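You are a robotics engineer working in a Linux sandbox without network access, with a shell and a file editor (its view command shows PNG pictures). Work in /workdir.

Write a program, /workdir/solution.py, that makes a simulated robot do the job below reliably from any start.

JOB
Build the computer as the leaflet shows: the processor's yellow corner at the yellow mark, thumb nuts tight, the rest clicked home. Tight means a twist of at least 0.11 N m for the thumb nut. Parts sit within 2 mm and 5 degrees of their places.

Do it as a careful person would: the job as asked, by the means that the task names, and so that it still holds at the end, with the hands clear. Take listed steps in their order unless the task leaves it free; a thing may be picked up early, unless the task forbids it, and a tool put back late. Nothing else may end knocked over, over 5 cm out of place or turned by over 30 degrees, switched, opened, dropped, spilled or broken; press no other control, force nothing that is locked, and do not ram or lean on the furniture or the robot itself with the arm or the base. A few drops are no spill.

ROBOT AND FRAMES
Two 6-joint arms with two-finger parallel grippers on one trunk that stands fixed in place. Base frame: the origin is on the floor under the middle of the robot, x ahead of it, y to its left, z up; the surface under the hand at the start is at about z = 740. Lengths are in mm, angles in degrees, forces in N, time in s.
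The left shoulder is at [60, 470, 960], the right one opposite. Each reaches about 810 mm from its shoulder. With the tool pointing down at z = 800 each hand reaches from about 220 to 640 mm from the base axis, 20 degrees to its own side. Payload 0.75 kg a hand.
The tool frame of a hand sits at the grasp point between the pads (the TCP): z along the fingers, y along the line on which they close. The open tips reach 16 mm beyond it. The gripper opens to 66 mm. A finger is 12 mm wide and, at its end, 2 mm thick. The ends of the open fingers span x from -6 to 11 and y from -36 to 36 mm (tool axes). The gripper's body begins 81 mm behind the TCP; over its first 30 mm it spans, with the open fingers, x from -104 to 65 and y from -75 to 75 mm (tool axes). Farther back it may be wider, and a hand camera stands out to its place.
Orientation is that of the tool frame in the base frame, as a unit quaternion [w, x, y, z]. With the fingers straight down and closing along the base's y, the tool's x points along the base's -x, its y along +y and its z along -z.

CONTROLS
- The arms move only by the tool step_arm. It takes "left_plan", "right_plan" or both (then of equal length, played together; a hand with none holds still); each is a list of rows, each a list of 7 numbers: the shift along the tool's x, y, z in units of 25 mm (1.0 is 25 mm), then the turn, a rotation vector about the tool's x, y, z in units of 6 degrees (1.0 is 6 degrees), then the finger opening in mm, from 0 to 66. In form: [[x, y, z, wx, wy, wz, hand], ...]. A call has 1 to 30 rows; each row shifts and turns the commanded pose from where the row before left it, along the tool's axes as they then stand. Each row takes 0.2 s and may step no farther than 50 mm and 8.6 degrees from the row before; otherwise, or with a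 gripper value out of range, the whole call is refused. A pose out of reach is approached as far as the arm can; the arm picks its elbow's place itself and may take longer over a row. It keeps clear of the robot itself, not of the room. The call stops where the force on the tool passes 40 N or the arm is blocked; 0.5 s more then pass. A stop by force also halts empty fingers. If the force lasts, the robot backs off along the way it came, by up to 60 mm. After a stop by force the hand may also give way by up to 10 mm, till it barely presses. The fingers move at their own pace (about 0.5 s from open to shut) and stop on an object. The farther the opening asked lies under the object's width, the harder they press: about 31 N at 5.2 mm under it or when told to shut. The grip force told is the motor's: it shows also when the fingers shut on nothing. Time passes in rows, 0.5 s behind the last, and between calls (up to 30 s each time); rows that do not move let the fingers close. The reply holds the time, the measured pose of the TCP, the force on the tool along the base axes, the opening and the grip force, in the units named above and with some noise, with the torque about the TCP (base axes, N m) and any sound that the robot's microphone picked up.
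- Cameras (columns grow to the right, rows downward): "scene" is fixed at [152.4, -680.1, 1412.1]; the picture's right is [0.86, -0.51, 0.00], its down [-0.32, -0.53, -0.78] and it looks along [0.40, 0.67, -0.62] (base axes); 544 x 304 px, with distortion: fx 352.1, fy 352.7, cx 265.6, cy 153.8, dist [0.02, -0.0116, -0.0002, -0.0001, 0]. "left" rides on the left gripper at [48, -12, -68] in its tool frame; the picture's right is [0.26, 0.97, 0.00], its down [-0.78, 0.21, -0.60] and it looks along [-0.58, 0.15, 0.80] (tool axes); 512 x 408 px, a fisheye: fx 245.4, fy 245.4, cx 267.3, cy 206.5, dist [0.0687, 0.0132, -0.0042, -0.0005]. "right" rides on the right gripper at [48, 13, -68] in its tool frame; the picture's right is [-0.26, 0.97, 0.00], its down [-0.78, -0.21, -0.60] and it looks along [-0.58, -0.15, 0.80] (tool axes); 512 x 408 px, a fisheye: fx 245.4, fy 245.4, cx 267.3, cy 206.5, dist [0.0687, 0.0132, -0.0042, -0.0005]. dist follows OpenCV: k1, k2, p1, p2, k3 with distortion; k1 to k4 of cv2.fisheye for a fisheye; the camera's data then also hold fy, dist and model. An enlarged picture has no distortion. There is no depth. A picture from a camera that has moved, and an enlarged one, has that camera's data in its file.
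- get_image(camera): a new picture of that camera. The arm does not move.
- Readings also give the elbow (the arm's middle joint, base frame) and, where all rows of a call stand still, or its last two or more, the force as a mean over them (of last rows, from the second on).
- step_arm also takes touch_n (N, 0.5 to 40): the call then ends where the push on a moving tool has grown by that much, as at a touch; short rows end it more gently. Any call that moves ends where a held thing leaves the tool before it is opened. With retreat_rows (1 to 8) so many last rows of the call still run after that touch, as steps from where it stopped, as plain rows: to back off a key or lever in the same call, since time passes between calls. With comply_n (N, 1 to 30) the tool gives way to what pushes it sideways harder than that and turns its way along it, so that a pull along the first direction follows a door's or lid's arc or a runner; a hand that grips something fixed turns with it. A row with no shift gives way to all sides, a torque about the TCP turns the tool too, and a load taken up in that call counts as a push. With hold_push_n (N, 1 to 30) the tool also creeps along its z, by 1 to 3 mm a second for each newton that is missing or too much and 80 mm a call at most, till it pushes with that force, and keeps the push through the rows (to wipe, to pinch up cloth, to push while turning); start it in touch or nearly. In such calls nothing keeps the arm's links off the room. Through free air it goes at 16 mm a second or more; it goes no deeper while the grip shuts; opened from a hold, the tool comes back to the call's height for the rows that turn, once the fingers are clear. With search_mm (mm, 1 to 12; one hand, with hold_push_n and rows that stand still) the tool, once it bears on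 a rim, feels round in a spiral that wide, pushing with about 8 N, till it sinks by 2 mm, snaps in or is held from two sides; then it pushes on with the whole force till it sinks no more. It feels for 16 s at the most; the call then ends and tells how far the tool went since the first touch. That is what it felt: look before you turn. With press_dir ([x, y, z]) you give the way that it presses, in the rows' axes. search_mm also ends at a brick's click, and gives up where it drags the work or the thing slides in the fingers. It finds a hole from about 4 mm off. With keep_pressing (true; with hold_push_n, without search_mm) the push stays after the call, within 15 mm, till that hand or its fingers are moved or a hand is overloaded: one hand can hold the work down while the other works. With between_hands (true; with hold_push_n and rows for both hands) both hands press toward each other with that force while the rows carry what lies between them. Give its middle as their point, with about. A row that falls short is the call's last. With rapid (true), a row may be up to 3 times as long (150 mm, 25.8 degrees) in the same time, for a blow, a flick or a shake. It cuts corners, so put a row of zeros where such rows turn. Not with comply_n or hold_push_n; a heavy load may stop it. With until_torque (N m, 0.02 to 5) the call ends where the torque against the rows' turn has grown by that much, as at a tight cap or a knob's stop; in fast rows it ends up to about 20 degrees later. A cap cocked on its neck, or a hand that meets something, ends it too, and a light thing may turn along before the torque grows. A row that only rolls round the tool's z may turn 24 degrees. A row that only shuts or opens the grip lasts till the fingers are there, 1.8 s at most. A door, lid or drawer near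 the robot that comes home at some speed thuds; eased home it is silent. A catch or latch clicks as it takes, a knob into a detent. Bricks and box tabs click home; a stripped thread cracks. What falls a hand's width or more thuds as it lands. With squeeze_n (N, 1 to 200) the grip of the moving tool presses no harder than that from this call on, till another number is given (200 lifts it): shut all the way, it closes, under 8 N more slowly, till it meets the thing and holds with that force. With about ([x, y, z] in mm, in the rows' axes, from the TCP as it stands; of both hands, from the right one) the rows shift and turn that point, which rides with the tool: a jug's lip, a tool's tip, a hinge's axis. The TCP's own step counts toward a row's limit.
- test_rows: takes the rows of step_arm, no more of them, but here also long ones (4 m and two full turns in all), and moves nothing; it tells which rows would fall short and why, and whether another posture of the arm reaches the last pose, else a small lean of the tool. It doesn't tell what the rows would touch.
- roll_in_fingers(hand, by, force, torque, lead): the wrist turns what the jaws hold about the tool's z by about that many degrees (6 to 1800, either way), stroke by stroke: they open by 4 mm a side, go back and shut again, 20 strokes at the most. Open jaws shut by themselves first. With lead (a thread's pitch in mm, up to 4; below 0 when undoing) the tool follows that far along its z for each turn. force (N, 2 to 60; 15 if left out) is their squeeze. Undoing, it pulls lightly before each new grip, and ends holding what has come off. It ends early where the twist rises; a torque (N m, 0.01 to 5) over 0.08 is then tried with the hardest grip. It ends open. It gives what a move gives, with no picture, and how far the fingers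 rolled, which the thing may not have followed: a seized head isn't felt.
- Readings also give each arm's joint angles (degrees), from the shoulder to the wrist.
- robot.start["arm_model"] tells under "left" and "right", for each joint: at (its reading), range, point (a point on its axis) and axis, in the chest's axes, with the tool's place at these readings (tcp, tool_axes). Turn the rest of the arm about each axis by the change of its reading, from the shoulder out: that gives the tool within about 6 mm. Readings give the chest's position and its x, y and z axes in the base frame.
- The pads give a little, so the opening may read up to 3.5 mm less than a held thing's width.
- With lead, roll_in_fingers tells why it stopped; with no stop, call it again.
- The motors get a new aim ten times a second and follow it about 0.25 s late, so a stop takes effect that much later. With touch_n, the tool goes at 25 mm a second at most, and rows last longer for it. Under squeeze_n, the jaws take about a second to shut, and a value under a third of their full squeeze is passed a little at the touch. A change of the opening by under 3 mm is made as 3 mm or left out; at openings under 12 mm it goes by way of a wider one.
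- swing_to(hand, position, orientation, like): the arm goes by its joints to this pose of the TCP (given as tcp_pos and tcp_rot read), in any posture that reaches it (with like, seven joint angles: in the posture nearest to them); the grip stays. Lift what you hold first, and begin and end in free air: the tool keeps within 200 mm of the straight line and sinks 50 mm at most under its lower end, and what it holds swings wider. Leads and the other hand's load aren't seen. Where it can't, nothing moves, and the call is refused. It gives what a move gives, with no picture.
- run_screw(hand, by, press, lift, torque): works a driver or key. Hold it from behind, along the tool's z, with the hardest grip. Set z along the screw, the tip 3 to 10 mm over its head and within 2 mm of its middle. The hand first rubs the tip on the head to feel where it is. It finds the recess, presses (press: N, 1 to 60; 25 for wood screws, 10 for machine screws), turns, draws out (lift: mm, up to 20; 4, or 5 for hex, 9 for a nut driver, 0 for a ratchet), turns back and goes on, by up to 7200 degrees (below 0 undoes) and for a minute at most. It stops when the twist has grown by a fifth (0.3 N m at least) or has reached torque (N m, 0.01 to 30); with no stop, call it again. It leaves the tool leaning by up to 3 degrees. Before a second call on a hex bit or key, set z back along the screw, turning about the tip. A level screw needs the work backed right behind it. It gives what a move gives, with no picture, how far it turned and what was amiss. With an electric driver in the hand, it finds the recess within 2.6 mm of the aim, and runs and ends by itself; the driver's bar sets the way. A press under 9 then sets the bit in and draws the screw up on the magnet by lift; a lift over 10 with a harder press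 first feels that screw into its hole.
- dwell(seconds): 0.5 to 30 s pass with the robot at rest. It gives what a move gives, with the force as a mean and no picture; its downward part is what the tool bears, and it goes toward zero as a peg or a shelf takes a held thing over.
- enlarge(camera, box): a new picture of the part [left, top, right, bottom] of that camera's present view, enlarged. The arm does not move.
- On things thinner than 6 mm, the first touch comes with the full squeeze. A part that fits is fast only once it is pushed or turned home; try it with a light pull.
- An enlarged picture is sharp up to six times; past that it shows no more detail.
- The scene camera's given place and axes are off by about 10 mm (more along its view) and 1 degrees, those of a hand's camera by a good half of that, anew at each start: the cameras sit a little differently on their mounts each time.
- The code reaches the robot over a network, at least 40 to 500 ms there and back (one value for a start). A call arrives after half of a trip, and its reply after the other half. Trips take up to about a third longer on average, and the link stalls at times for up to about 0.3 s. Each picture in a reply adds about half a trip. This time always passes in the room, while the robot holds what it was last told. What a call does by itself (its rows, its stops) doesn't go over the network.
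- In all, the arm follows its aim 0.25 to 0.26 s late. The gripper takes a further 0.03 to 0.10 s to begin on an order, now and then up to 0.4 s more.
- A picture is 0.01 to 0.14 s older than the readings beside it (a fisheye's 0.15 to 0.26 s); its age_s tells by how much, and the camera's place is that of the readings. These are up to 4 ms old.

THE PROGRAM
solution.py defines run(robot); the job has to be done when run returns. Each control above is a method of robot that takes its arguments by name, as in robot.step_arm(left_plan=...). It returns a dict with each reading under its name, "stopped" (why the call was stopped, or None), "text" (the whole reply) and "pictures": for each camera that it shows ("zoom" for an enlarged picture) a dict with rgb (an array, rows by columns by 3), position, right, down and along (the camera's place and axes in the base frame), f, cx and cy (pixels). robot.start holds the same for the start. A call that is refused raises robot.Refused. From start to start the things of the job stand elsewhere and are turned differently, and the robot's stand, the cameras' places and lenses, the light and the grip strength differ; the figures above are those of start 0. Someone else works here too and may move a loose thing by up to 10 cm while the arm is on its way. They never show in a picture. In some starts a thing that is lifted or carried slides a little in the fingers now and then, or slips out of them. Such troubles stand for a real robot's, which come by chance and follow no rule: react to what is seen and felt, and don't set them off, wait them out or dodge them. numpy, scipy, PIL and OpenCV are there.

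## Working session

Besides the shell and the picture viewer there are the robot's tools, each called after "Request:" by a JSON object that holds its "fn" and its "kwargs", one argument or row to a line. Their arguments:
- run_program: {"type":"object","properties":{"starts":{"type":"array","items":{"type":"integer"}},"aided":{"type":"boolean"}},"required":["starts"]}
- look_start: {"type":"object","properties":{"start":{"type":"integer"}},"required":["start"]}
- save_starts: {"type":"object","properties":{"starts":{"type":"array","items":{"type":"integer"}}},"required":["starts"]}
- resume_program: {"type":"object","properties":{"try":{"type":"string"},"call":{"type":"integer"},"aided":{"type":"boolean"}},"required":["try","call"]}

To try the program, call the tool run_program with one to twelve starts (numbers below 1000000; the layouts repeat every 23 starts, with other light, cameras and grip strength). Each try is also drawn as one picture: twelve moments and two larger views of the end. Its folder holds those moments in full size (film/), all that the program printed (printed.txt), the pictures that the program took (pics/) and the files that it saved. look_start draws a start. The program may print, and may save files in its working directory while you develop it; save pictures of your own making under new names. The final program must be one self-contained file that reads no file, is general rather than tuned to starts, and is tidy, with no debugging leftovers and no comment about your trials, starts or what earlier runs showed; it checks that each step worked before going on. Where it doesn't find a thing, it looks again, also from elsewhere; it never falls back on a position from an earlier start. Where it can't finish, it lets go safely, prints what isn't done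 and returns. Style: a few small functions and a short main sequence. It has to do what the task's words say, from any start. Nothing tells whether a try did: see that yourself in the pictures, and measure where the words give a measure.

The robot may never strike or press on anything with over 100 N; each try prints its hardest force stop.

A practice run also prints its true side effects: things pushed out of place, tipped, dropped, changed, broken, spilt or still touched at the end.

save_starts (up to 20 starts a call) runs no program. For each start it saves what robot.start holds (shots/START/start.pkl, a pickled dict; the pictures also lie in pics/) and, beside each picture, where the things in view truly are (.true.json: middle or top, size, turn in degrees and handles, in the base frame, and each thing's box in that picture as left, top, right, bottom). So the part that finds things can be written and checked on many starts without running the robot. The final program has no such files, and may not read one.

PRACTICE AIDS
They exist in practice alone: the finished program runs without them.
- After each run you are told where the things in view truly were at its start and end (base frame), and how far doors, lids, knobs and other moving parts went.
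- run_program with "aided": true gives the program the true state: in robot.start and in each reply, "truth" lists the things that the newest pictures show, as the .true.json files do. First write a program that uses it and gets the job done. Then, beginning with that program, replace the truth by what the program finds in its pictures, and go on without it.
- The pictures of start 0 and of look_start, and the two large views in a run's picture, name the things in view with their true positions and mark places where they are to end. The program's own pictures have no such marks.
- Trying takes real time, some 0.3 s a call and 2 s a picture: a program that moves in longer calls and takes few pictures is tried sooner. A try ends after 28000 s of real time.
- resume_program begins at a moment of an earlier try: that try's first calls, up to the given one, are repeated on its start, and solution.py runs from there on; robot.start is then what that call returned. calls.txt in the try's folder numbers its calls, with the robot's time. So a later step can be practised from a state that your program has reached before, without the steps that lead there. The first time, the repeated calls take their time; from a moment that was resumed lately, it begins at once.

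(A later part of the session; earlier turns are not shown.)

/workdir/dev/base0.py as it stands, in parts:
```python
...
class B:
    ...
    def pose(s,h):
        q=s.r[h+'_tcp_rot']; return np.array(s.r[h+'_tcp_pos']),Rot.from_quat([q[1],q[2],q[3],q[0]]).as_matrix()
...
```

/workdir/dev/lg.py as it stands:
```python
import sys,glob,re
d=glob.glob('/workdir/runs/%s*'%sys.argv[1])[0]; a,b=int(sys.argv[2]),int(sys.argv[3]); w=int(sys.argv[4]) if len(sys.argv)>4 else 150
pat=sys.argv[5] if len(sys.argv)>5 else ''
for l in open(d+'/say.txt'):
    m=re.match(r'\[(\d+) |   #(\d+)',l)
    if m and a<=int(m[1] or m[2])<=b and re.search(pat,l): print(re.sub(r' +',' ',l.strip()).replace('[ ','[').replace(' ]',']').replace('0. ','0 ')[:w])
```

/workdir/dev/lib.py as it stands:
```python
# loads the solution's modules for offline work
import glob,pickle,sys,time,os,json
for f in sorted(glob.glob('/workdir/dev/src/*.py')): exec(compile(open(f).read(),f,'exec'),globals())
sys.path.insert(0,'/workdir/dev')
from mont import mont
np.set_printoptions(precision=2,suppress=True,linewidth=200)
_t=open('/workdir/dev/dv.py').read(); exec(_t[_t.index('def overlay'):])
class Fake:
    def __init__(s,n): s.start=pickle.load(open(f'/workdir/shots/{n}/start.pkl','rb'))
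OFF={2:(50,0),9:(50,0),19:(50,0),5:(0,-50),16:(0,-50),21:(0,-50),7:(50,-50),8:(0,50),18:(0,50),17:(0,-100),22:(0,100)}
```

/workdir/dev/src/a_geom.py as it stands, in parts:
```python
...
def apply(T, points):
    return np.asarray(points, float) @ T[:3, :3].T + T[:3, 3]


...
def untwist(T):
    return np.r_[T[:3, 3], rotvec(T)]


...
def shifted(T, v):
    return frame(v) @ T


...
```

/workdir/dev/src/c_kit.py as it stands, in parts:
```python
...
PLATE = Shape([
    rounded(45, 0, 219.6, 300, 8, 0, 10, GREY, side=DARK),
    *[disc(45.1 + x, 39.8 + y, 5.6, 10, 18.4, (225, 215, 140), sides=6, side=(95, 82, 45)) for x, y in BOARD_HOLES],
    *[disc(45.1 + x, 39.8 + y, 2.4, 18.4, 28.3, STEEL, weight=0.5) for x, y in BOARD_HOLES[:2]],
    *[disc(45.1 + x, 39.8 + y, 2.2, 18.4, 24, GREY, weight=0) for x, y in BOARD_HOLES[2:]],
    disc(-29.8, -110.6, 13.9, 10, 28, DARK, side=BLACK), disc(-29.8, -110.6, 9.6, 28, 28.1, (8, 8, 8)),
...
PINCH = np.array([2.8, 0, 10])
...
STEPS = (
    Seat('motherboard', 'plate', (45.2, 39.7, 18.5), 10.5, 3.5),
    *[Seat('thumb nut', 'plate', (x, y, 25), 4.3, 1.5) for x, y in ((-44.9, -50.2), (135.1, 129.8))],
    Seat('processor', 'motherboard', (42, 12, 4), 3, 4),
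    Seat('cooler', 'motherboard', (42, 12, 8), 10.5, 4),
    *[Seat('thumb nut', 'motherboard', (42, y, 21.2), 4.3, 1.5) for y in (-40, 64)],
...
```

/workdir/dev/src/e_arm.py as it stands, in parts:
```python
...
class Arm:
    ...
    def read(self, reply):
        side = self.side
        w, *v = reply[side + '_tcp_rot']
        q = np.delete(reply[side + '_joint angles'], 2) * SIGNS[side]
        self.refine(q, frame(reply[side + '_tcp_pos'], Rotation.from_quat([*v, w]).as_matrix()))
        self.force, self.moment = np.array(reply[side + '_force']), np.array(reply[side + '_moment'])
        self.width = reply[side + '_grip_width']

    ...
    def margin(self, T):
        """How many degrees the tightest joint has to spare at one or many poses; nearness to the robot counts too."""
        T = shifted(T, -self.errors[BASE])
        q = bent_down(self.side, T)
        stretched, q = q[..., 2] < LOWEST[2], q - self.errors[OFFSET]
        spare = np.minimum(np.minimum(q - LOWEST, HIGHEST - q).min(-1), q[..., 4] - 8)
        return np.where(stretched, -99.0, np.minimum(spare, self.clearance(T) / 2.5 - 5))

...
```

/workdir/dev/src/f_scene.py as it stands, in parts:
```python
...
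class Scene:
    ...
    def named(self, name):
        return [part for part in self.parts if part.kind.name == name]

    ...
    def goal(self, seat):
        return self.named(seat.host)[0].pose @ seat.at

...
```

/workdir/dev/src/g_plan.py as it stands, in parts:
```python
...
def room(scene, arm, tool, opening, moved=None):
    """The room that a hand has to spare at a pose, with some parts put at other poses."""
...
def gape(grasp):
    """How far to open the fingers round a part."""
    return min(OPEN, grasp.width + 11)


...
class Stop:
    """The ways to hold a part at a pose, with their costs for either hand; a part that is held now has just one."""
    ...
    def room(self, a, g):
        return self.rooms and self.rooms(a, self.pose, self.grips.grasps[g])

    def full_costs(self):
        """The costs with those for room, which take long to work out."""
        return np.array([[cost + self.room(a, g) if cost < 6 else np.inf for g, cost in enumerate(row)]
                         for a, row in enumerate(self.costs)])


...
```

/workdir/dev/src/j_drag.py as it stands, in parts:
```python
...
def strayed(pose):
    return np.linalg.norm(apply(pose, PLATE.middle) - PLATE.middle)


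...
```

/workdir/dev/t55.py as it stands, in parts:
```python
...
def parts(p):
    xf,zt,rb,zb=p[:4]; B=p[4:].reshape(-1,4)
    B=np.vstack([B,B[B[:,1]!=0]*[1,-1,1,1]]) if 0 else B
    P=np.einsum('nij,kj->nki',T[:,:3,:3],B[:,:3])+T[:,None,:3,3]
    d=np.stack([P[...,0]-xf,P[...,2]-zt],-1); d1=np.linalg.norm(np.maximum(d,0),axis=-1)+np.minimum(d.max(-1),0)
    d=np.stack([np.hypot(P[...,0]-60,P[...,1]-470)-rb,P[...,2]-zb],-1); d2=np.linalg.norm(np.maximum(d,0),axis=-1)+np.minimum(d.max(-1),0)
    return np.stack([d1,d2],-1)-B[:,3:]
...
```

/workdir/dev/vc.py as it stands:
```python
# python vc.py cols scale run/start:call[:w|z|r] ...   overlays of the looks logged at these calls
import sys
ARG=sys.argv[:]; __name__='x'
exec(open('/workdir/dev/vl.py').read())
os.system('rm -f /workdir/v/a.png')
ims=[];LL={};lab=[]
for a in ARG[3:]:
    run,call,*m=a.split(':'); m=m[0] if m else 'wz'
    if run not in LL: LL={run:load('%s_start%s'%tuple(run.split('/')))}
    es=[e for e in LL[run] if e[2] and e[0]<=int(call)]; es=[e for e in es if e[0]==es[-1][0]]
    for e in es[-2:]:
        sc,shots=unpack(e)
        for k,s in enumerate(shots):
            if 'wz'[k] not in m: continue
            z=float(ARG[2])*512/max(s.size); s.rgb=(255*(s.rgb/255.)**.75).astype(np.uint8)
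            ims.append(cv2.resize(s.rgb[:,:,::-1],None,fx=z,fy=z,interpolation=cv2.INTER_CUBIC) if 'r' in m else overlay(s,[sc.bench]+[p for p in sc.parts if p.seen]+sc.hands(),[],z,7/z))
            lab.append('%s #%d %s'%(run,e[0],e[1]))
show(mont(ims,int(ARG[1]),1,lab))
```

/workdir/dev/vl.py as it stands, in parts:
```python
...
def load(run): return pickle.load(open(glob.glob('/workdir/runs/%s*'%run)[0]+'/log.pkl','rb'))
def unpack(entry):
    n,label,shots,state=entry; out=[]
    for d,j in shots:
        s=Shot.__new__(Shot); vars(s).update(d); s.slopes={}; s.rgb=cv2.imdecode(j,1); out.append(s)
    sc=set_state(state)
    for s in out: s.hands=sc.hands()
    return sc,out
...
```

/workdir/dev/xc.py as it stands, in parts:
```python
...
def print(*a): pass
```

```bash
cd /workdir/dev; cat h.py | head -60; cat > t90.py <<'EOF'
ARG=sys.argv[:] if 'sys' in dir() else []
import sys
__name__='x'
exec(open('/workdir/dev/vl.py').read())
L=load('049_start321')
for e in L:
    if 1470<e[0]<1530: print(e[0],e[1])
e=[e for e in L if e[1]=='trouble' and e[0]>=1515][0]
sc,shots=unpack(e)
plate=sc.parts[0]
print('plate',untwist(plate.pose), 'strayed',strayed(plate.pose), apply(plate.pose,PLATE.middle)-PLATE.middle)
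for seat in STEPS[9:11]:
  for part in sc.named('memory stick'):
    st=Stop(sc,part,part.kind.usual); goal=sc.goal(seat)
    print(part.middle, 'start', st.costs.min(1), st.full_costs().min(1))
    en=Stop(sc,part,part.kind.usual,goal,seat.force)
    print(' end',en.costs.min(1),en.full_costs().min(1))
    print(' both',(st.costs+en.costs).min(1),(st.full_costs()+en.full_costs()).min(1))
    for arm in sc.arms:
        print('  margin',arm.side,arm.margin(goal@part.kind.usual.tools).max(), arm.margin(shifted(goal@part.kind.usual.tools,25*Z)).max())
EOF
python t90.py; python lg.py 049_start321 1476 1516 200 | cut -c1-200 | tail -50
```

```text
# ======== development harness
import pickle, base64, traceback, time, zlib
np.set_printoptions(precision=2,suppress=True,linewidth=200)
class Counted:
    def __init__(s, robot, n): s._r=robot; s.n=n; s.start=robot.start; s.Refused=robot.Refused; s.last=robot.start; s.t=0; s.truth={}
    def __getattr__(s,k):
        f=getattr(s._r,k)
        def g(**a):
            if k!='test_rows': s.n+=1
            if time.time()-T0>WALL: raise RuntimeError('wall limit')
            r=f(**a)
            if 'time_s' in r: s.last=r; s.t=r['time_s']
            extra=[l for l in r['text'].split('\n') if l.strip() and not l.startswith(('left_','right_','time_s','chest','left joints allow','right joints allow','stops so far'))]
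            if extra and k not in ('get_image','enlarge'): SAY.append('   #%d %s: '%(s.n,k)+' | '.join(extra)[:260])
            if 'truth' in r: s.truth=r['truth']
            return r
        return g
def get_state(scene):
    ix={id(p):i for i,p in enumerate(scene.parts)}
    arms=[dict({k:v for k,v in vars(a).items() if k not in ('robot','held','grasp','sample')},sample=dict(a.sample,rgb=np.zeros(a.sample['rgb'].shape[:2]+(0,))),held=ix.get(id(a.held)),grasp=dict(vars(a.grasp)) if a.grasp else None) for a in scene.arms]
    parts=[{k:v for k,v in vars(p).items() if k not in ('shape','kind')} for p in scene.parts]
    rest={k:v for k,v in vars(scene).items() if k not in ('robot','arms','parts','bench','leaflet')}
    return pickle.dumps((arms,parts,rest))
def set_state(blob,robot=None):
    arms,parts,rest=pickle.loads(blob)
    scene=Scene.__new__(Scene); scene.robot=robot; vars(scene).update(rest)
    scene.bench, scene.leaflet = Body(BENCH, frame()), Body(LEAFLET, frame())
    scene.parts=[Part(kind, home) for kind in KINDS.values() for home in kind.homes]
    for p,d in zip(scene.parts,parts): vars(p).update(d)
    scene.arms=[]
    for d in arms:
        a=Arm.__new__(Arm); a.meeting=False; a.mishaps=[]; vars(a).update(d); a.robot=robot
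        a.held=None if d['held'] is None else scene.parts[d['held']]
        if d['grasp']: a.grasp=Grasp.__new__(Grasp); vars(a.grasp).update(d['grasp'])
        scene.arms.append(a)
    return scene
LOG=[]; CK={}; G={}
def snap(label,shots=()):
    sc=G['scene']
    LOG.append((sc.robot.n,label,[({k:v for k,v in vars(s).items() if k not in ('slopes','rgb','hands')},cv2.imencode('.jpg',s.rgb,[1,96])[1]) for s in shots],get_state(sc)))
SAY=[]
def say(*a):
    r=G['scene'].robot; SAY.append(' '.join(map(str,['[%d %.0fs]'%(r.n,r.t),*[round(float(x),2) if isinstance(x,(float,np.floating)) else x for x in a]])))
def checkpoint(name):
    sc=G['scene']
    sc.arms[0].call('dwell',seconds=0.5)
    CK[name]=(sc.robot.n,get_state(sc)); say('checkpoint',name)
import builtins
def run(robot):
    try:
        if RESUME:
            n,blob=pickle.loads(zlib.decompress(base64.b64decode(RESUME)))
            r=Counted(robot,n); G['scene']=set_state(blob,r)
        else:
            r=Counted(robot,0); G['scene']=Scene(r)
        experiment(G['scene'])
    except Exception: SAY.append(traceback.format_exc(limit=-6)); builtins.print(traceback.format_exc(limit=-1)[-200:])
    finally:
1473 inspect 0.96
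1476 inspect 0.95
1513 build
1515 build
1515 trouble
1521 build
1523 build
1528 study
plate [ -8.93 -38.5    0.     0.     0.     5.26] strayed 35.56031545826997 [ -9.12 -34.37   0.  ]
[  89.8  -195.     20.05] start [inf 0.2] [ inf 0.21]
 end [1.3  2.57] [1.37 2.58]
 both [ inf 4.22] [ inf 5.93]
  margin left 11.979827149617215 14.563345287753641
  margin right 8.446567813455978 11.215796768536727
[  89.8  -240.     20.05] start [ inf 0.13] [ inf 0.14]
 end [1.3  2.57] [1.37 2.58]
 both [ inf 4.22] [inf inf]
  margin left 11.979827149617215 14.563345287753641
  margin right 8.446567813455978 11.215796768536727
[  89.8  -195.     20.05] start [inf 0.2] [ inf 0.21]
 end [2.84 1.46] [2.85 1.47]
 both [ inf 2.18] [ inf 2.42]
  margin left 6.950020729414909 9.592377613795087
  margin right 12.445010746341843 15.165744831468082
[  89.8  -240.     20.05] start [ inf 0.13] [ inf 0.14]
 end [2.84 1.46] [2.85 1.47]
 both [ inf 2.17] [ inf 5.35]
  margin left 6.950020729414909 9.592377613795087
  margin right 12.445010746341843 15.165744831468082
[1476 2865s] DONE fan True True [0.19 0.26 0.11 0.03 0.02 -0.17]
[1476 2865s] STEP 8 True wall 2693 cpu 406
[1477 2868s] checkpoint s8
[1477 2868s] DRAG 32.89 9.59 1.68 [-16. -34. 0.] 6.0 1 [-29.8 -110.6 21.41]
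[1491 2900s] at grasp [-0.17 -0.76 0.39 0.46 -0.27 -0.47]
[1492 2901s] gripped 27.8 [-0.96 -0.66 0.57 0.39 -0.22 -0.45] [3.8 5.7 -0.3]
[1493 2902s] haul [-3.03 -44.83 -0.36 -0.33 0.57 4.82] [-0.42 -4.98 0.] [9.2 17.6 1.1] 27.8
[1494 2903s] haul [-2.82 -43.52 -0.4 -0.43 0.69 4.37] [-0.42 -5.94 0.] [8.4 18.4 0.1] 27.8
[1495 2904s] haul [-2.58 -42.69 -0.41 -0.47 0.65 4.06] [-0.42 -6.95 0.] [7.8 16. 0.4] 27.8
[1496 2905s] haul [-2.48 -40.77 -0.48 -0.16 0.59 3.8] [-0.4 -8.01 2.05] [5. 16.4 0.] 27.8
[1497 2906s] haul [-2.62 -36.55 -0.64 0.38 0.49 3.55] [-0.37 -8.94 3.89] [5.8 16.5 0.5] 27.8
[1498 2907s] haul [-3.43 -29.45 -0.75 0.48 0.66 3.11] [-0.38 -9.56 5.13] [4.6 16.8 -0.1] 27.8
[1499 2908s] haul [-3.67 -21.18 -0.67 0.55 0.71 2.48] [-0.55 -9.81 5.65] [5.1 16. -0.3] 27.8
[1500 2909s] haul [-4.43 -13.39 -0.96 0.41 0.53 1.29] [-0.82 -9.89 5.85] [4.6 15.7 -0.3] 27.8
[1501 2910s] haul [-3.67 -4.65 -1. 0.52 0.77 0.45] [-1.27 -10.04 6.25] [6.3 17.1 0.4] 27.8
[1502 2911s] haul [-3.52 -0.36 -1.17 0.33 0.48 -0.36] [-1.72 -10.05 6.38] [5.4 15.6 0.3] 27.8
[1513 2934s] build 0.79 [3.95 -1.19 -0.11 -0.01 0.04 -1.06] [-9.02 -38.58 0 0 0 5.31]
[1515 2936s] build 0.79 [0.09 0.05 0.02 -0.02 0.02 -0.05] [-8.93 -38.5 0 0 0 5.26]
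[1515 2936s] hand-over plan 20
[1515 2936s] TROUBLE no hand can take the memory stick to its place
```

```bash
cd /workdir/dev; cat > t91.py <<'EOF'
import sys
__name__='x'
exec(open('/workdir/dev/vl.py').read())
L=load('049_start300')
e=[e for e in L if e[1]=='trouble' and e[0]>=772][0]
sc,shots=unpack(e)
plate=sc.parts[0]
print('plate',untwist(plate.pose), 'strayed',strayed(plate.pose))
for p in sc.named('thumb nut'): print(p.fitted,p.middle,p.pose[:3,2])
part=[p for p in sc.named('thumb nut') if not p.fitted][0]
st=Stop(sc,part,part.kind.every)
print(st.costs.min(1),st.full_costs().min(1))
best=[]
for a,arm in enumerate(sc.arms):
  for g,gr in enumerate(part.kind.every.grasps):
    if st.costs[a,g]<6:
        tool=part.pose@gr.pose
        best.append((max(room(sc,arm,tool,o,{part:part.pose}) for o in gape(gr)-np.arange(6)),room(sc,arm,tool,gape(gr),{part:part.pose}),arm.side,gr.width,tool[:3,2],tool[:3,1],apply(tool,PINCH)))
for b in sorted(best,key=lambda b:-b[0])[:8]: print(*b)
for e in L:
    if 760<e[0]<775: print(e[0],e[1],len(e[2]))
EOF
python t91.py; python vc.py 2 1 049/300:767:z 049/300:772:z 049/300:767:w 049/300:772:w
```

```text
plate [-17.11  33.32   0.     0.     0.    -0.37] strayed 37.19709146740572
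True [118.82 162.24  41.8 ] [0. 0. 1.]
False [-91.38  79.75   8.19] [0.05 0.99 0.1 ]
True [70.08 32.45 56.5 ] [0. 0. 1.]
True [-62.34 -16.59  41.8 ] [0. 0. 1.]
[0.02 0.92] [inf inf]
-0.8675018090526638 -3.1639153230284336 left 10.6 [ 0.27  0.26 -0.93] [-0.96  0.08 -0.26] [-91.56  76.33   7.83]
-0.8675018090526638 -3.1639153230284336 right 10.6 [ 0.27  0.26 -0.93] [-0.96  0.08 -0.26] [-91.56  76.33   7.83]
-1.0062601156479047 -3.1639153230284336 left 10.6 [ 0.27  0.26 -0.93] [ 0.96 -0.08  0.26] [-91.56  76.33   7.83]
-1.0062601156479047 -3.1639153230284336 right 10.6 [ 0.27  0.26 -0.93] [ 0.96 -0.08  0.26] [-91.56  76.33   7.83]
-1.2189203308878405 -3.62783935691931 left 10.6 [ 0.25 -0.09 -0.96] [ 0.96 -0.08  0.26] [-91.47  78.06   8.01]
-1.3506655495711666 -3.7876922883755952 right 10.6 [ 0.03  0.59 -0.81] [-1.    0.05  0.  ] [-91.68  74.12   7.6 ]
-1.365525838646576 -3.577549925601942 left 10.6 [ 0.01  0.27 -0.96] [-1.    0.05  0.  ] [-91.56  76.33   7.83]
-1.365525838646576 -3.577549925601942 right 10.6 [ 0.01  0.27 -0.96] [-1.    0.05  0.  ] [-91.56  76.33   7.83]
767 study 2
772 study 2
772 trouble 0
```

View /workdir/v/a.png

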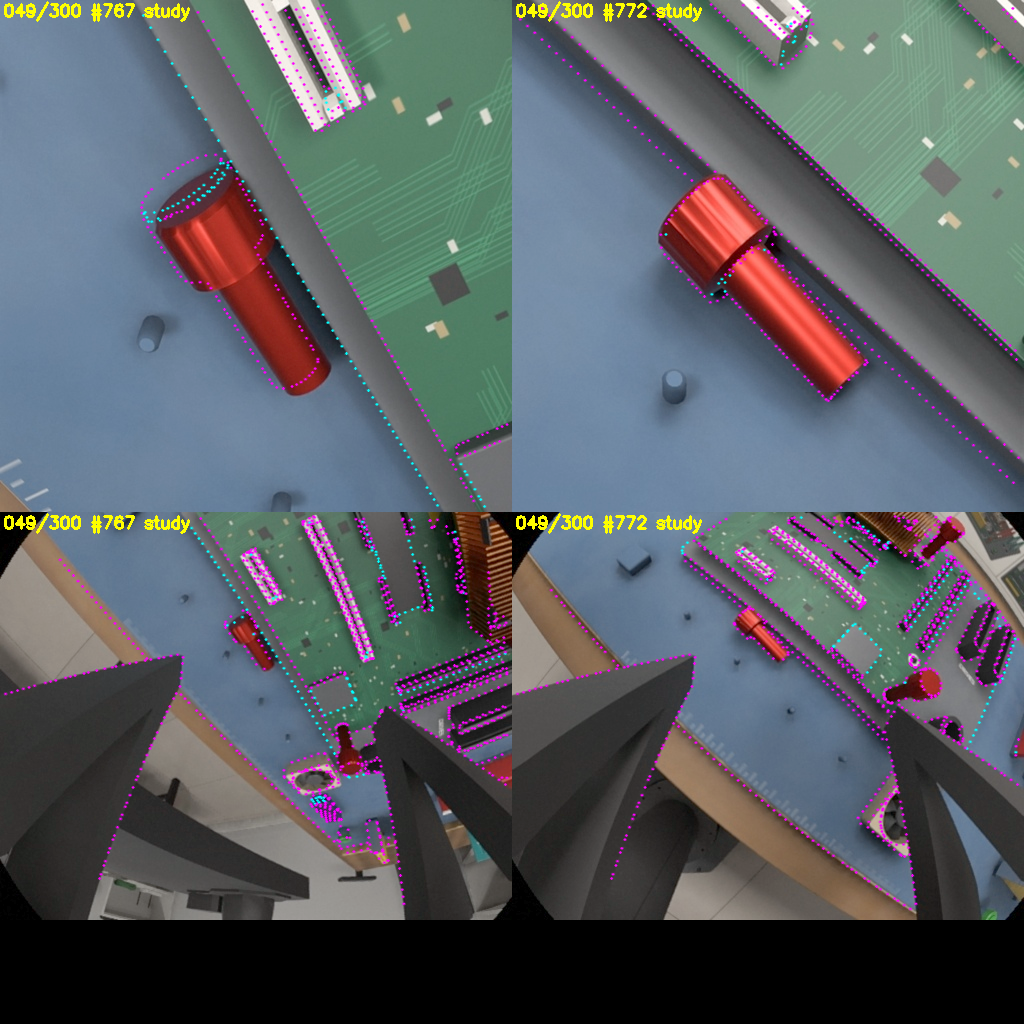

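```bash
cd /workdir/dev; cp -r src src_bak_050; cat src/f_search.py; cat ed.py
```

```text
# ---------------------------------------------------------------- finding loose parts by their colours

RESTS = rot(np.array([0 * X, 0 * X, 90 * X, -90 * X, 90 * Y, -90 * Y, 180 * X]))
TUMBLES, GROUND = Rotation.create_group('O').as_matrix(), Shape(BENCH.solids[:2])
CELL, CORNER, TABLE = 3, np.array([-222, -450]), np.array([(-214, -414), (176, 414)])
ABSENT = -0.15


def likeness(seen, meant):
    """How much tones look like those that are meant, from 0 to 1; hue matters most, then its depth, least the shade."""
    shade = (seen - meant).mean(-1, keepdims=True)
    off, tint = seen - meant - shade, meant - meant.mean(-1, keepdims=True)
    depth, along = np.linalg.norm(tint, axis=-1), (off * unit(tint)).sum(-1)
    across = (off ** 2).sum(-1) - along ** 2
    return np.nan_to_num(np.exp(-(along / (0.16 + 0.4 * depth)) ** 2 - across / (0.16 + 0.2 * depth) ** 2 - shade[..., 0] ** 2))


class Evidence:
    """How much more each spot of a shot looks like each colour of a kind of part than like the known things."""

    def __init__(self, shot, kind, things):
        self.shot, self.kind, self.step = shot, kind, 3
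        rgb = cv2.blur(shot.rgb, (3, 3))[1::3, 1::3].astype(np.float32)
        pixels = np.dstack(np.indices(rgb.shape[:2])[::-1]) * 3.0 + 1
        depth, index, _, colour = cast(things + shot.hands, shot.pose[:3, 3], shot.rays(pixels.reshape(-1, 2)))
        self.depth, colour = np.where(shot.inside(pixels), depth.reshape(rgb.shape[:2]), 0), colour.reshape(rgb.shape)
        plain = (index.reshape(rgb.shape[:2]) < len(things)) & (colour.max(-1) > 60) & (self.depth > 0)
        tones = tone(rgb * (np.median(colour[plain] / (rgb[plain] + 1), axis=0) if plain.sum() > 300 else 1))
        colour[np.isnan(colour[..., 0])] = WOOD
        usual = np.max([likeness(tones, np.roll(tone(colour), d, (0, 1))) for d in ((0, 0), (0, 1), (1, 0), (0, -1), (-1, 0))], 0)
        like = np.array([likeness(tones, tone(c)) for c in kind.palette])
        self.maps = 0.7 * like + 0.3 * like.max(0) - np.maximum(usual, 0.3)

    def spots(self, points):
        """Row and column of some points, and whether they are in plain view."""
        pixels = self.shot.project(points)
        column, row = np.moveaxis(np.clip(pixels // 3, 0, np.array(self.depth.shape[::-1]) - 1).astype(int), -1, 0)
        far = np.linalg.norm(points - self.shot.pose[:3, 3], axis=-1)
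        return row, column, self.shot.inside(pixels) & (far < self.depth[row, column] + 8)

    def weigh(self, poses, detail=0):
        """For each pose: the evidence under the part's outline, and that outline's area, as shares of its surface.

        With more `detail`, up to 1, its small patches of colour count as much as the large ones.
        """
        points, normals, colours = self.kind.dots
        shares = np.bincount(colours)[colours] ** -float(detail)
        eyes = np.einsum('nji,nj->ni', poses[:, :3, :3], self.shot.pose[:3, 3] - poses[:, :3, 3])
        facing = np.maximum((unit(eyes[:, None] - points) * normals).sum(-1), 0) * shares / shares.sum()
        row, column, seen = self.spots(points @ poses[:, :3, :3].swapaxes(1, 2) + poses[:, None, :3, 3])
        return np.array([(facing * seen * self.maps[colours, row, column]).sum(1), (facing * seen).sum(1)])


def presence(views, pose, detail=0):
    """The mean evidence for a part at a pose: clearly above zero if it is there."""
    evidence, area = sum((view.weigh(pose[None], detail)[:, 0] for view in views), np.zeros(2))
    return evidence / (area + 0.03)


def relief(things):
    """The height of the known things over a grid."""
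    grid = np.moveaxis(np.indices((140, 301)), 0, -1) * CELL + CORNER
    eye = np.array([0, 0, 9000.0])
    rays = unit(np.c_[grid.reshape(-1, 2), np.zeros(grid.size // 2)] - eye)
    height = np.nan_to_num(eye[2] + rays[:, 2] * cast(things, eye, rays)[0], neginf=-8)
    return np.dstack([grid, height.reshape(grid.shape[:2])])


def rested(kind, ground, places, turns):
    """Poses with the part's middle over some places, let down till they touch; and how far each stands off the ground."""
    points = (kind.hull - kind.shape.middle) @ turns.swapaxes(1, 2)
    cells = np.clip(((points[..., :2] + places[:, None] - CORNER) / CELL).round(), 0, np.array(ground.shape[:2]) - 1).astype(int)
    above = points[..., 2] - ground[cells[..., 0], cells[..., 1], 2]
    poses = np.tile(np.eye(4), (len(turns), 1, 1))
    poses[:, :3, :3], poses[:, :3, 3] = turns, np.c_[places, -above.min(1)] - turns @ kind.shape.middle
    return poses, above.mean(1) - above.min(1)


def blobs(views, kind, ground):
    """The places where the shots agree best that there is something of a part's colours."""
    total = np.zeros(ground.shape[:2], np.float32)
    for view, height in product(views, (0.5, 1)):
        row, column, seen = view.spots(ground + height * min(kind.shape.middle * 2 - 2 * kind.shape.low.min(0)) * Z)
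        total += seen * np.maximum(view.maps.max(0)[row, column], -0.15)
    total = cv2.GaussianBlur(total, (0, 0), kind.shape.radius / 4 / CELL)
    total *= ((ground[..., :2] > TABLE[0]) & (ground[..., :2] < TABLE[1])).all(-1)
    peaks = (total == cv2.dilate(total, np.ones((9, 9)))) & (total > max(0.03, 0.3 * total.max()))
    return ground[peaks][np.argsort(-total[peaks])[:4], :2]


def search(views, kind, ground, place):
    """The resting pose near a place that explains the shots best."""
    rng, count = np.random.default_rng(0), 1500
    places = place + rng.normal(size=(count, 2)) * kind.shape.radius / 4
    turns = rot(rng.uniform(-1, 1, (count, 3)) ** [3, 3, 1] * [35, 35, 180]) @ RESTS[rng.integers(len(RESTS), size=count)]
    for size in (1, 1, 1, 0.6, 0.6, 0.4, 0.25, 0.15, 0):
        places = np.clip(places, *TABLE)
        poses, height = rested(kind, ground, places, turns)
        evidence, area = sum(view.weigh(poses) for view in views)
        score = evidence - area.mean() * (0.012 * height - 0.01 * turns[:, 2, 2])
        best = np.argsort(-score)[:30 if size > 0.5 else 8]
        parents = np.r_[best, rng.choice(best, 300)]
        scatter = size * rng.normal(size=(len(parents), 5)) * (np.arange(len(parents)) >= len(best))[:, None]
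        places, turns = places[parents] + 3 * scatter[:, :2], rot(scatter[:, 2:] * [7, 7, 10]) @ turns[parents]
    return score[best[0]], poses[best[0]]


def spot(scene, part, shots, anywhere=True):
    """Look for a part in some shots, first where it is thought to be; tells whether it shows."""
    things = [thing for thing in scene.things() if thing is not part]
    views = [Evidence(shot, part.kind, things) for shot in shots]
    say('spot', part.kind.name, part.seen and presence(views, part.pose))
    if part.seen and presence(views, part.pose) > ABSENT:
        return True
    part.sure = False
    if anywhere:
        ground = relief(things)
        found = [search(views, part.kind, ground, place) for place in blobs(views, part.kind, ground)]
        pose = max(found, key=lambda option: option[0])[1] if found else part.pose
        if found and presence(views, pose) > 0.02:
            part.pose, part.seen = pose, True
            part.level()
            say('found', presence(views, pose), part.middle, part.pose[:3, 2])
            return True
    return False


def trace(scene, part, shots):
    """Lay a roughly placed part's edges onto the shots, and keep it above the ground."""
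    for part.shape, spread in ((part.kind.outline, (4, 8)), (part.kind.shape, (1.2, 2.5))):
        fit = scene.fit(part, shots, np.repeat(np.multiply(spread, [1, min(1, 45 / part.shape.radius)]), 3), price=0.004)
        part.pose = fit.move @ part.pose if fit.good else part.pose
        part.pose = shifted(part.pose, max(0, -GROUND.distance(apply(part.pose, part.kind.hull)).min()) * Z)
    part.level()
    return fit


def try_poses(scene, part, shots, views, poses):
    """Trace a part in its present pose and in the likeliest of some others, and keep the one that fits best."""
    kind, options, scores = part.kind, [part.pose], []
    for pose in poses[np.argsort(-sum(view.weigh(poses) for view in views)[0])]:
        if len(options) < 6 and all(np.abs(kind.alike(pose) - known)[:, :3, :3].max((1, 2)).min() > 0.5 for known in options[1:]):
            options.append(pose)
    for k, part.pose in enumerate(options):
        score = trace(scene, part, shots).score + presence(views, part.pose, 0.7)
        scores.append(score + 0.02 * (k == 0) + 0.15 * (kind.rest is UPRIGHT and part.pose[2, 2] > 0.7))
        options[k] = part.pose
    say('reconsider', np.array(scores), np.array([pose[2, 2] for pose in options]))
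    part.pose = options[np.argmax(scores)]


def reconsider(scene, part, shots):
    """Search close shots for how a part lies: on each of its sides, and then turned over in its place."""
    kind, things = part.kind, [thing for thing in scene.things() if thing is not part]
    views, ground, middle = [Evidence(shot, kind, things) for shot in shots], relief(things), kind.shape.middle
    _, found = search(views, kind, ground, part.middle[:2])
    places = np.tile(apply(found, middle)[:2], (len(TUMBLES), 1))
    try_poses(scene, part, shots, views, rested(kind, ground, places, found[:3, :3] @ TUMBLES)[0])
    size = np.ptp(kind.hull, axis=0)
    flips = [frame(middle - R @ middle, R) for R in TUMBLES if np.allclose(np.abs(R) @ size, size, atol=1)]
    try_poses(scene, part, shots, views, part.pose @ flips)
import os
def P(f): return '/workdir/dev/src/'+f if os.path.exists('/workdir/dev/src/'+f) else '/workdir/dev/'+f
def sub(f,a,b,n=1):
    f=P(f); s=open(f).read(); assert a in s,(f,a[:80]); open(f,'w').write(s.replace(a,b,n))
def cut(f,a,b,new):
    f=P(f); s=open(f).read(); i=s.index(a); j=s.index(b,i+1) if b else len(s); open(f,'w').write(s[:i]+new+s[j:])
```

```bash
cd /workdir/dev; cat src/f_scene.py
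```

```text
# ---------------------------------------------------------------- the scene as the robot knows it

FLOOR = np.diag([0.02, 0.02, 0.02, 0.004, 0.004, 0.004])
ADRIFT = np.diag([2, 2, 1, 0.3, 0.3, 0.6]) ** 2


class Scene:
    """The bench, the parts and both arms, kept in line with the hand cameras' pictures."""

    def __init__(self, robot):
        self.robot = robot
        self.bench, self.leaflet = Body(BENCH, frame()), Body(LEAFLET, frame())
        self.parts = [Part(kind, home) for kind in KINDS.values() for home in kind.homes]
        self.arms = [Arm(robot, side) for side in SHOULDER]

    def other(self, arm):
        return self.arms[arm is self.arms[0]]

    def holder(self, part):
        return next((arm for arm in self.arms if arm.held is part), None)

    def named(self, name):
        return [part for part in self.parts if part.kind.name == name]

    def hands(self):
        return [body for arm in self.arms for body in arm.bodies()]

    def things(self):
        return [self.bench, self.leaflet] + [part for part in self.parts if part.seen]

    def marks(self, without=()):
        return [self.bench] + [part for part in self.parts if part.sure and part not in without]

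    def pictures(self, arm, point=None, radius=None):
        """The whole view of a hand's camera at rest, and an enlarged one of a ball round a point."""
        arm.call('dwell', seconds=0.5)
        wide, found = Shot(arm.sample, arm.tool @ arm.eye), []
        if point is not None and wide.inside(wide.project(point), 20):
            half = np.clip(wide.f[0] * max(radius, 45) / np.linalg.norm(point - wide.pose[:3, 3]), 40, 130)
            middle = np.clip(wide.project(point), half, wide.size - half)
            reply = self.robot.enlarge(camera=arm.side, box=[int(v) for v in (*(middle - half), *(middle + half))])
            found = [reply['pictures']['zoom']]
        found.insert(0, self.robot.get_image(camera=arm.side)['pictures'][arm.side])
        return [Shot(picture, wide.pose) for picture in found]

    def locate(self, arm, shots, marks=None, search=True):
        """Find the camera among the things whose places are sure, and learn the arm's errors from that."""
        marks = marks or self.marks()
        others = self.hands() + [body for body in self.things() if body not in marks]
        for widen in (1.3, 3) if search else (1.3,):
            H, tool = arm.sensitivity(), arm.tool
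            spread = np.linalg.cholesky(H @ arm.doubt @ H.T + np.diag([1, 1, 1, 0.1, 0.1, 0.1]))
            fit = Fit(shots, marks, others, frame(tool[:3, 3]), widen * spread, search)
            surprise = np.sum(np.linalg.solve(spread, fit.change) ** 2)
            found = fit.score > 0.45 and fit.count > 50 + 12 * surprise
            say('locate', arm.side, len(marks), found, widen, fit.score, fit.count, surprise)
            if found:
                arm.learn(inv(fit.move) @ tool, 4 * fit.doubt + FLOOR)
                break
        for shot in shots:
            shot.pose, shot.hands = arm.tool @ arm.eye, self.hands()
        if arm.held:
            arm.held.pose = arm.tool @ inv(arm.grasp.pose)
        return found

    def look(self, arm, point=None, radius=45, without=(), host=None):
        """Take a whole picture and an enlarged one; with a `host`, the camera's place is found by the build alone."""
        shots, marks = self.pictures(arm, point, radius), self.marks(without)
        arm.located = bool(host) and self.locate(arm, shots[:1], self.build())
        if not arm.located:
            self.locate(arm, shots[:1], marks)
        if len(shots) > 1:
            shots[1].pose = shots[0].pose
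            arm.located |= self.locate(arm, shots, [host] if host else marks, search=False) and bool(host)
        return shots

    def build(self):
        return [part for part in self.parts if part.fitted]

    def goal(self, seat):
        return self.named(seat.host)[0].pose @ seat.at

    def track_build(self, arm, spread):
        """The plate slides on the mat when it is pushed: follow it with all that is on it."""
        build, shots = self.build(), self.pictures(arm)
        self.locate(arm, shots, self.marks(build))
        others = self.hands() + [body for body in self.things() if body not in build]
        base, H = frame(build[0].middle), arm.sensitivity(build[0].middle - arm.tool[:3, 3])
        slide = np.diag(spread * np.array([1, 1, 0, 0, 0, 0.4])) ** 2
        doubt = slide + 2 * H @ arm.doubt @ H.T + 3 * FLOOR
        fit = Fit(shots, build, others, base, np.linalg.cholesky(doubt))
        move = base @ twist(slide @ np.linalg.solve(doubt + 4 * fit.doubt, fit.change)) @ inv(base)
        for part in build if fit.score > 0.5 and fit.good else ():
            part.pose = move @ part.pose
        say('build', fit.score, fit.change, untwist(build[0].pose)); snap('build', shots)
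        return fit.score > 0.5 and fit.good

    def calibrate_eye(self, arm, shots):
        """Find where the camera sits on its hand from the outline of the open fingers."""
        options, usual = [], EYES[arm.side]
        for nearer in (0, -0.08, 0.08):
            camera = arm.tool @ shifted(usual, nearer * (PINCH - usual[:3, 3]))
            for spread in ([5, 5, 6, 0.4, 0.4, 0.4], [3, 3, 4, 0.3, 0.3, 0.3]):
                for shot in shots:
                    shot.pose = camera
                fit = Fit(shots, arm.bodies()[:2], [], camera, spread)
                camera = inv(fit.move) @ camera
            options.append((fit.score, inv(arm.tool) @ camera))
        say('eye', [(round(score, 3), (eye - usual)[:3, 3].round(1)) for score, eye in options])
        arm.eye = max(options, key=lambda option: option[0])[1]

    def find_kit(self, shots):
        """Shift the kit under the first pictures until its colours match them."""
        xs, ys = np.meshgrid(np.arange(-200, 200, 14.0), np.arange(-440, 440, 14.0))
        eye = np.array([0, 0, 5000.0])
        rays = unit(np.c_[xs.ravel(), ys.ravel(), np.zeros(xs.size)] - eye)
        depth, _, _, colour = cast([self.bench] + self.parts, eye, rays)
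        points, model = eye + rays * depth[:, None], hue(colour)
        shifts = np.array([(x, y, 0) for x in range(-120, 121, 10) for y in range(-180, 181, 10)], float)
        total = np.zeros(len(shifts))
        for shot in shots:
            pixels = shot.project(points + shifts[:, None])
            seen = lookup(cv2.GaussianBlur(shot.rgb, (0, 0), 4), pixels)
            w = (shot.inside(pixels) & (seen.max(-1) > 55))[..., None]
            a, b = (w * (v - (w * v).sum(1, keepdims=True) / (1 + w.sum(1, keepdims=True))) for v in (hue(seen), model))
            total += (a * b).sum((1, 2)) / np.sqrt(((a * a).sum((1, 2)) + 3) * ((b * b).sum((1, 2)) + 3))
        for arm in self.arms:
            arm.errors[BASE] -= shifts[total.argmax()]

    def fit(self, part, shots, spread, at=None, price=0.02):
        others = self.hands() + [body for body in self.things() if body is not part]
        return Fit(shots, [part], others, frame(part.middle if at is None else at), spread, price=price)

    def measure(self, part, shots, prior, at=None, loose=0):
        """Correct a part's pose from one camera's shots, which tell its distance poorly.

        `prior` is the covariance of its error about a point, `loose` the camera's; returns the fit and what is left of the first.
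        """
        base = frame(part.middle if at is None else at)
        fit = self.fit(part, shots, 1.5 * np.linalg.cholesky(prior + loose), base[:3, 3])
        if not fit.good:
            return fit, prior
        sight = np.r_[unit(part.middle - shots[0].pose[:3, 3]), 0, 0, 0] * min(1, 70 / part.shape.radius)
        gain = prior @ np.linalg.inv(prior + loose + 4 * fit.doubt + 3 * FLOOR + 6 * np.outer(sight, sight))
        part.pose = base @ twist(gain @ fit.change) @ inv(base) @ part.pose
        return fit, prior - gain @ prior

    def catch_slide(self, arm, shots, usual):
        """Follow a held part that has sunk or swung in the fingers, if that explains the shots clearly better."""
        part, tool = arm.held, arm.tool
        pinch, closing = apply(tool, PINCH), tool[:3, 1]
        sink, swing = np.r_[Z - closing * closing[2], 0, 0, 0], np.r_[0, 0, 0, closing]
        start = best = part.pose
        plain = least = self.fit(part, shots, 1.5 * np.linalg.cholesky(usual), pinch).score
        far = [(turn, 4, 10) for turn in (-25, 25, -50, 50, -75, 75) if plain < 0.45]
        for turn, mm, degrees in [(0, 9, 4), (0, 3, 14)] + far:
            spread = np.linalg.cholesky(2 * usual + mm ** 2 * np.outer(sink, sink) + degrees ** 2 * np.outer(swing, swing))
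            part.pose = turned(start, turn * closing, pinch)
            fit = self.fit(part, shots, spread, pinch, price=0.008)
            say(' try', turn, fit.score, fit.count, fit.change)
            if fit.good and fit.score > max(least, plain + (0.2 if turn else 0.08)):
                best, least = fit.move @ part.pose, fit.score
        part.pose = best
        say('slide', plain, least, gap(best, start))

    def measure_held(self, arm, own, watched=()):
        """Measure how a part sits in the fingers, from the hand's own shots and maybe those of the other hand."""
        part, tool = arm.held, arm.tool
        pinch, axes = apply(tool, PINCH), np.kron(np.eye(2), tool[:3, :3]) * [1.5, 0.6, 1.5, 0.8, 2, 0.8]
        arm.grasp.square()
        part.pose, doubt, good = tool @ inv(arm.grasp.pose), axes @ axes.T, False
        self.catch_slide(arm, [*own, *watched], doubt)
        loose = ADRIFT * (bool(watched) and not arm.located)
        if watched:
            fit, doubt = self.measure(part, watched, doubt + loose, pinch)
            good = fit.good
            snap('held %.2f' % fit.score, watched)
        fit, _ = self.measure(part, own, doubt, pinch, loose)
        snap('held %.2f' % fit.score, own)
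        arm.grasp.pose = inv(part.pose) @ tool
        return good or fit.good
```

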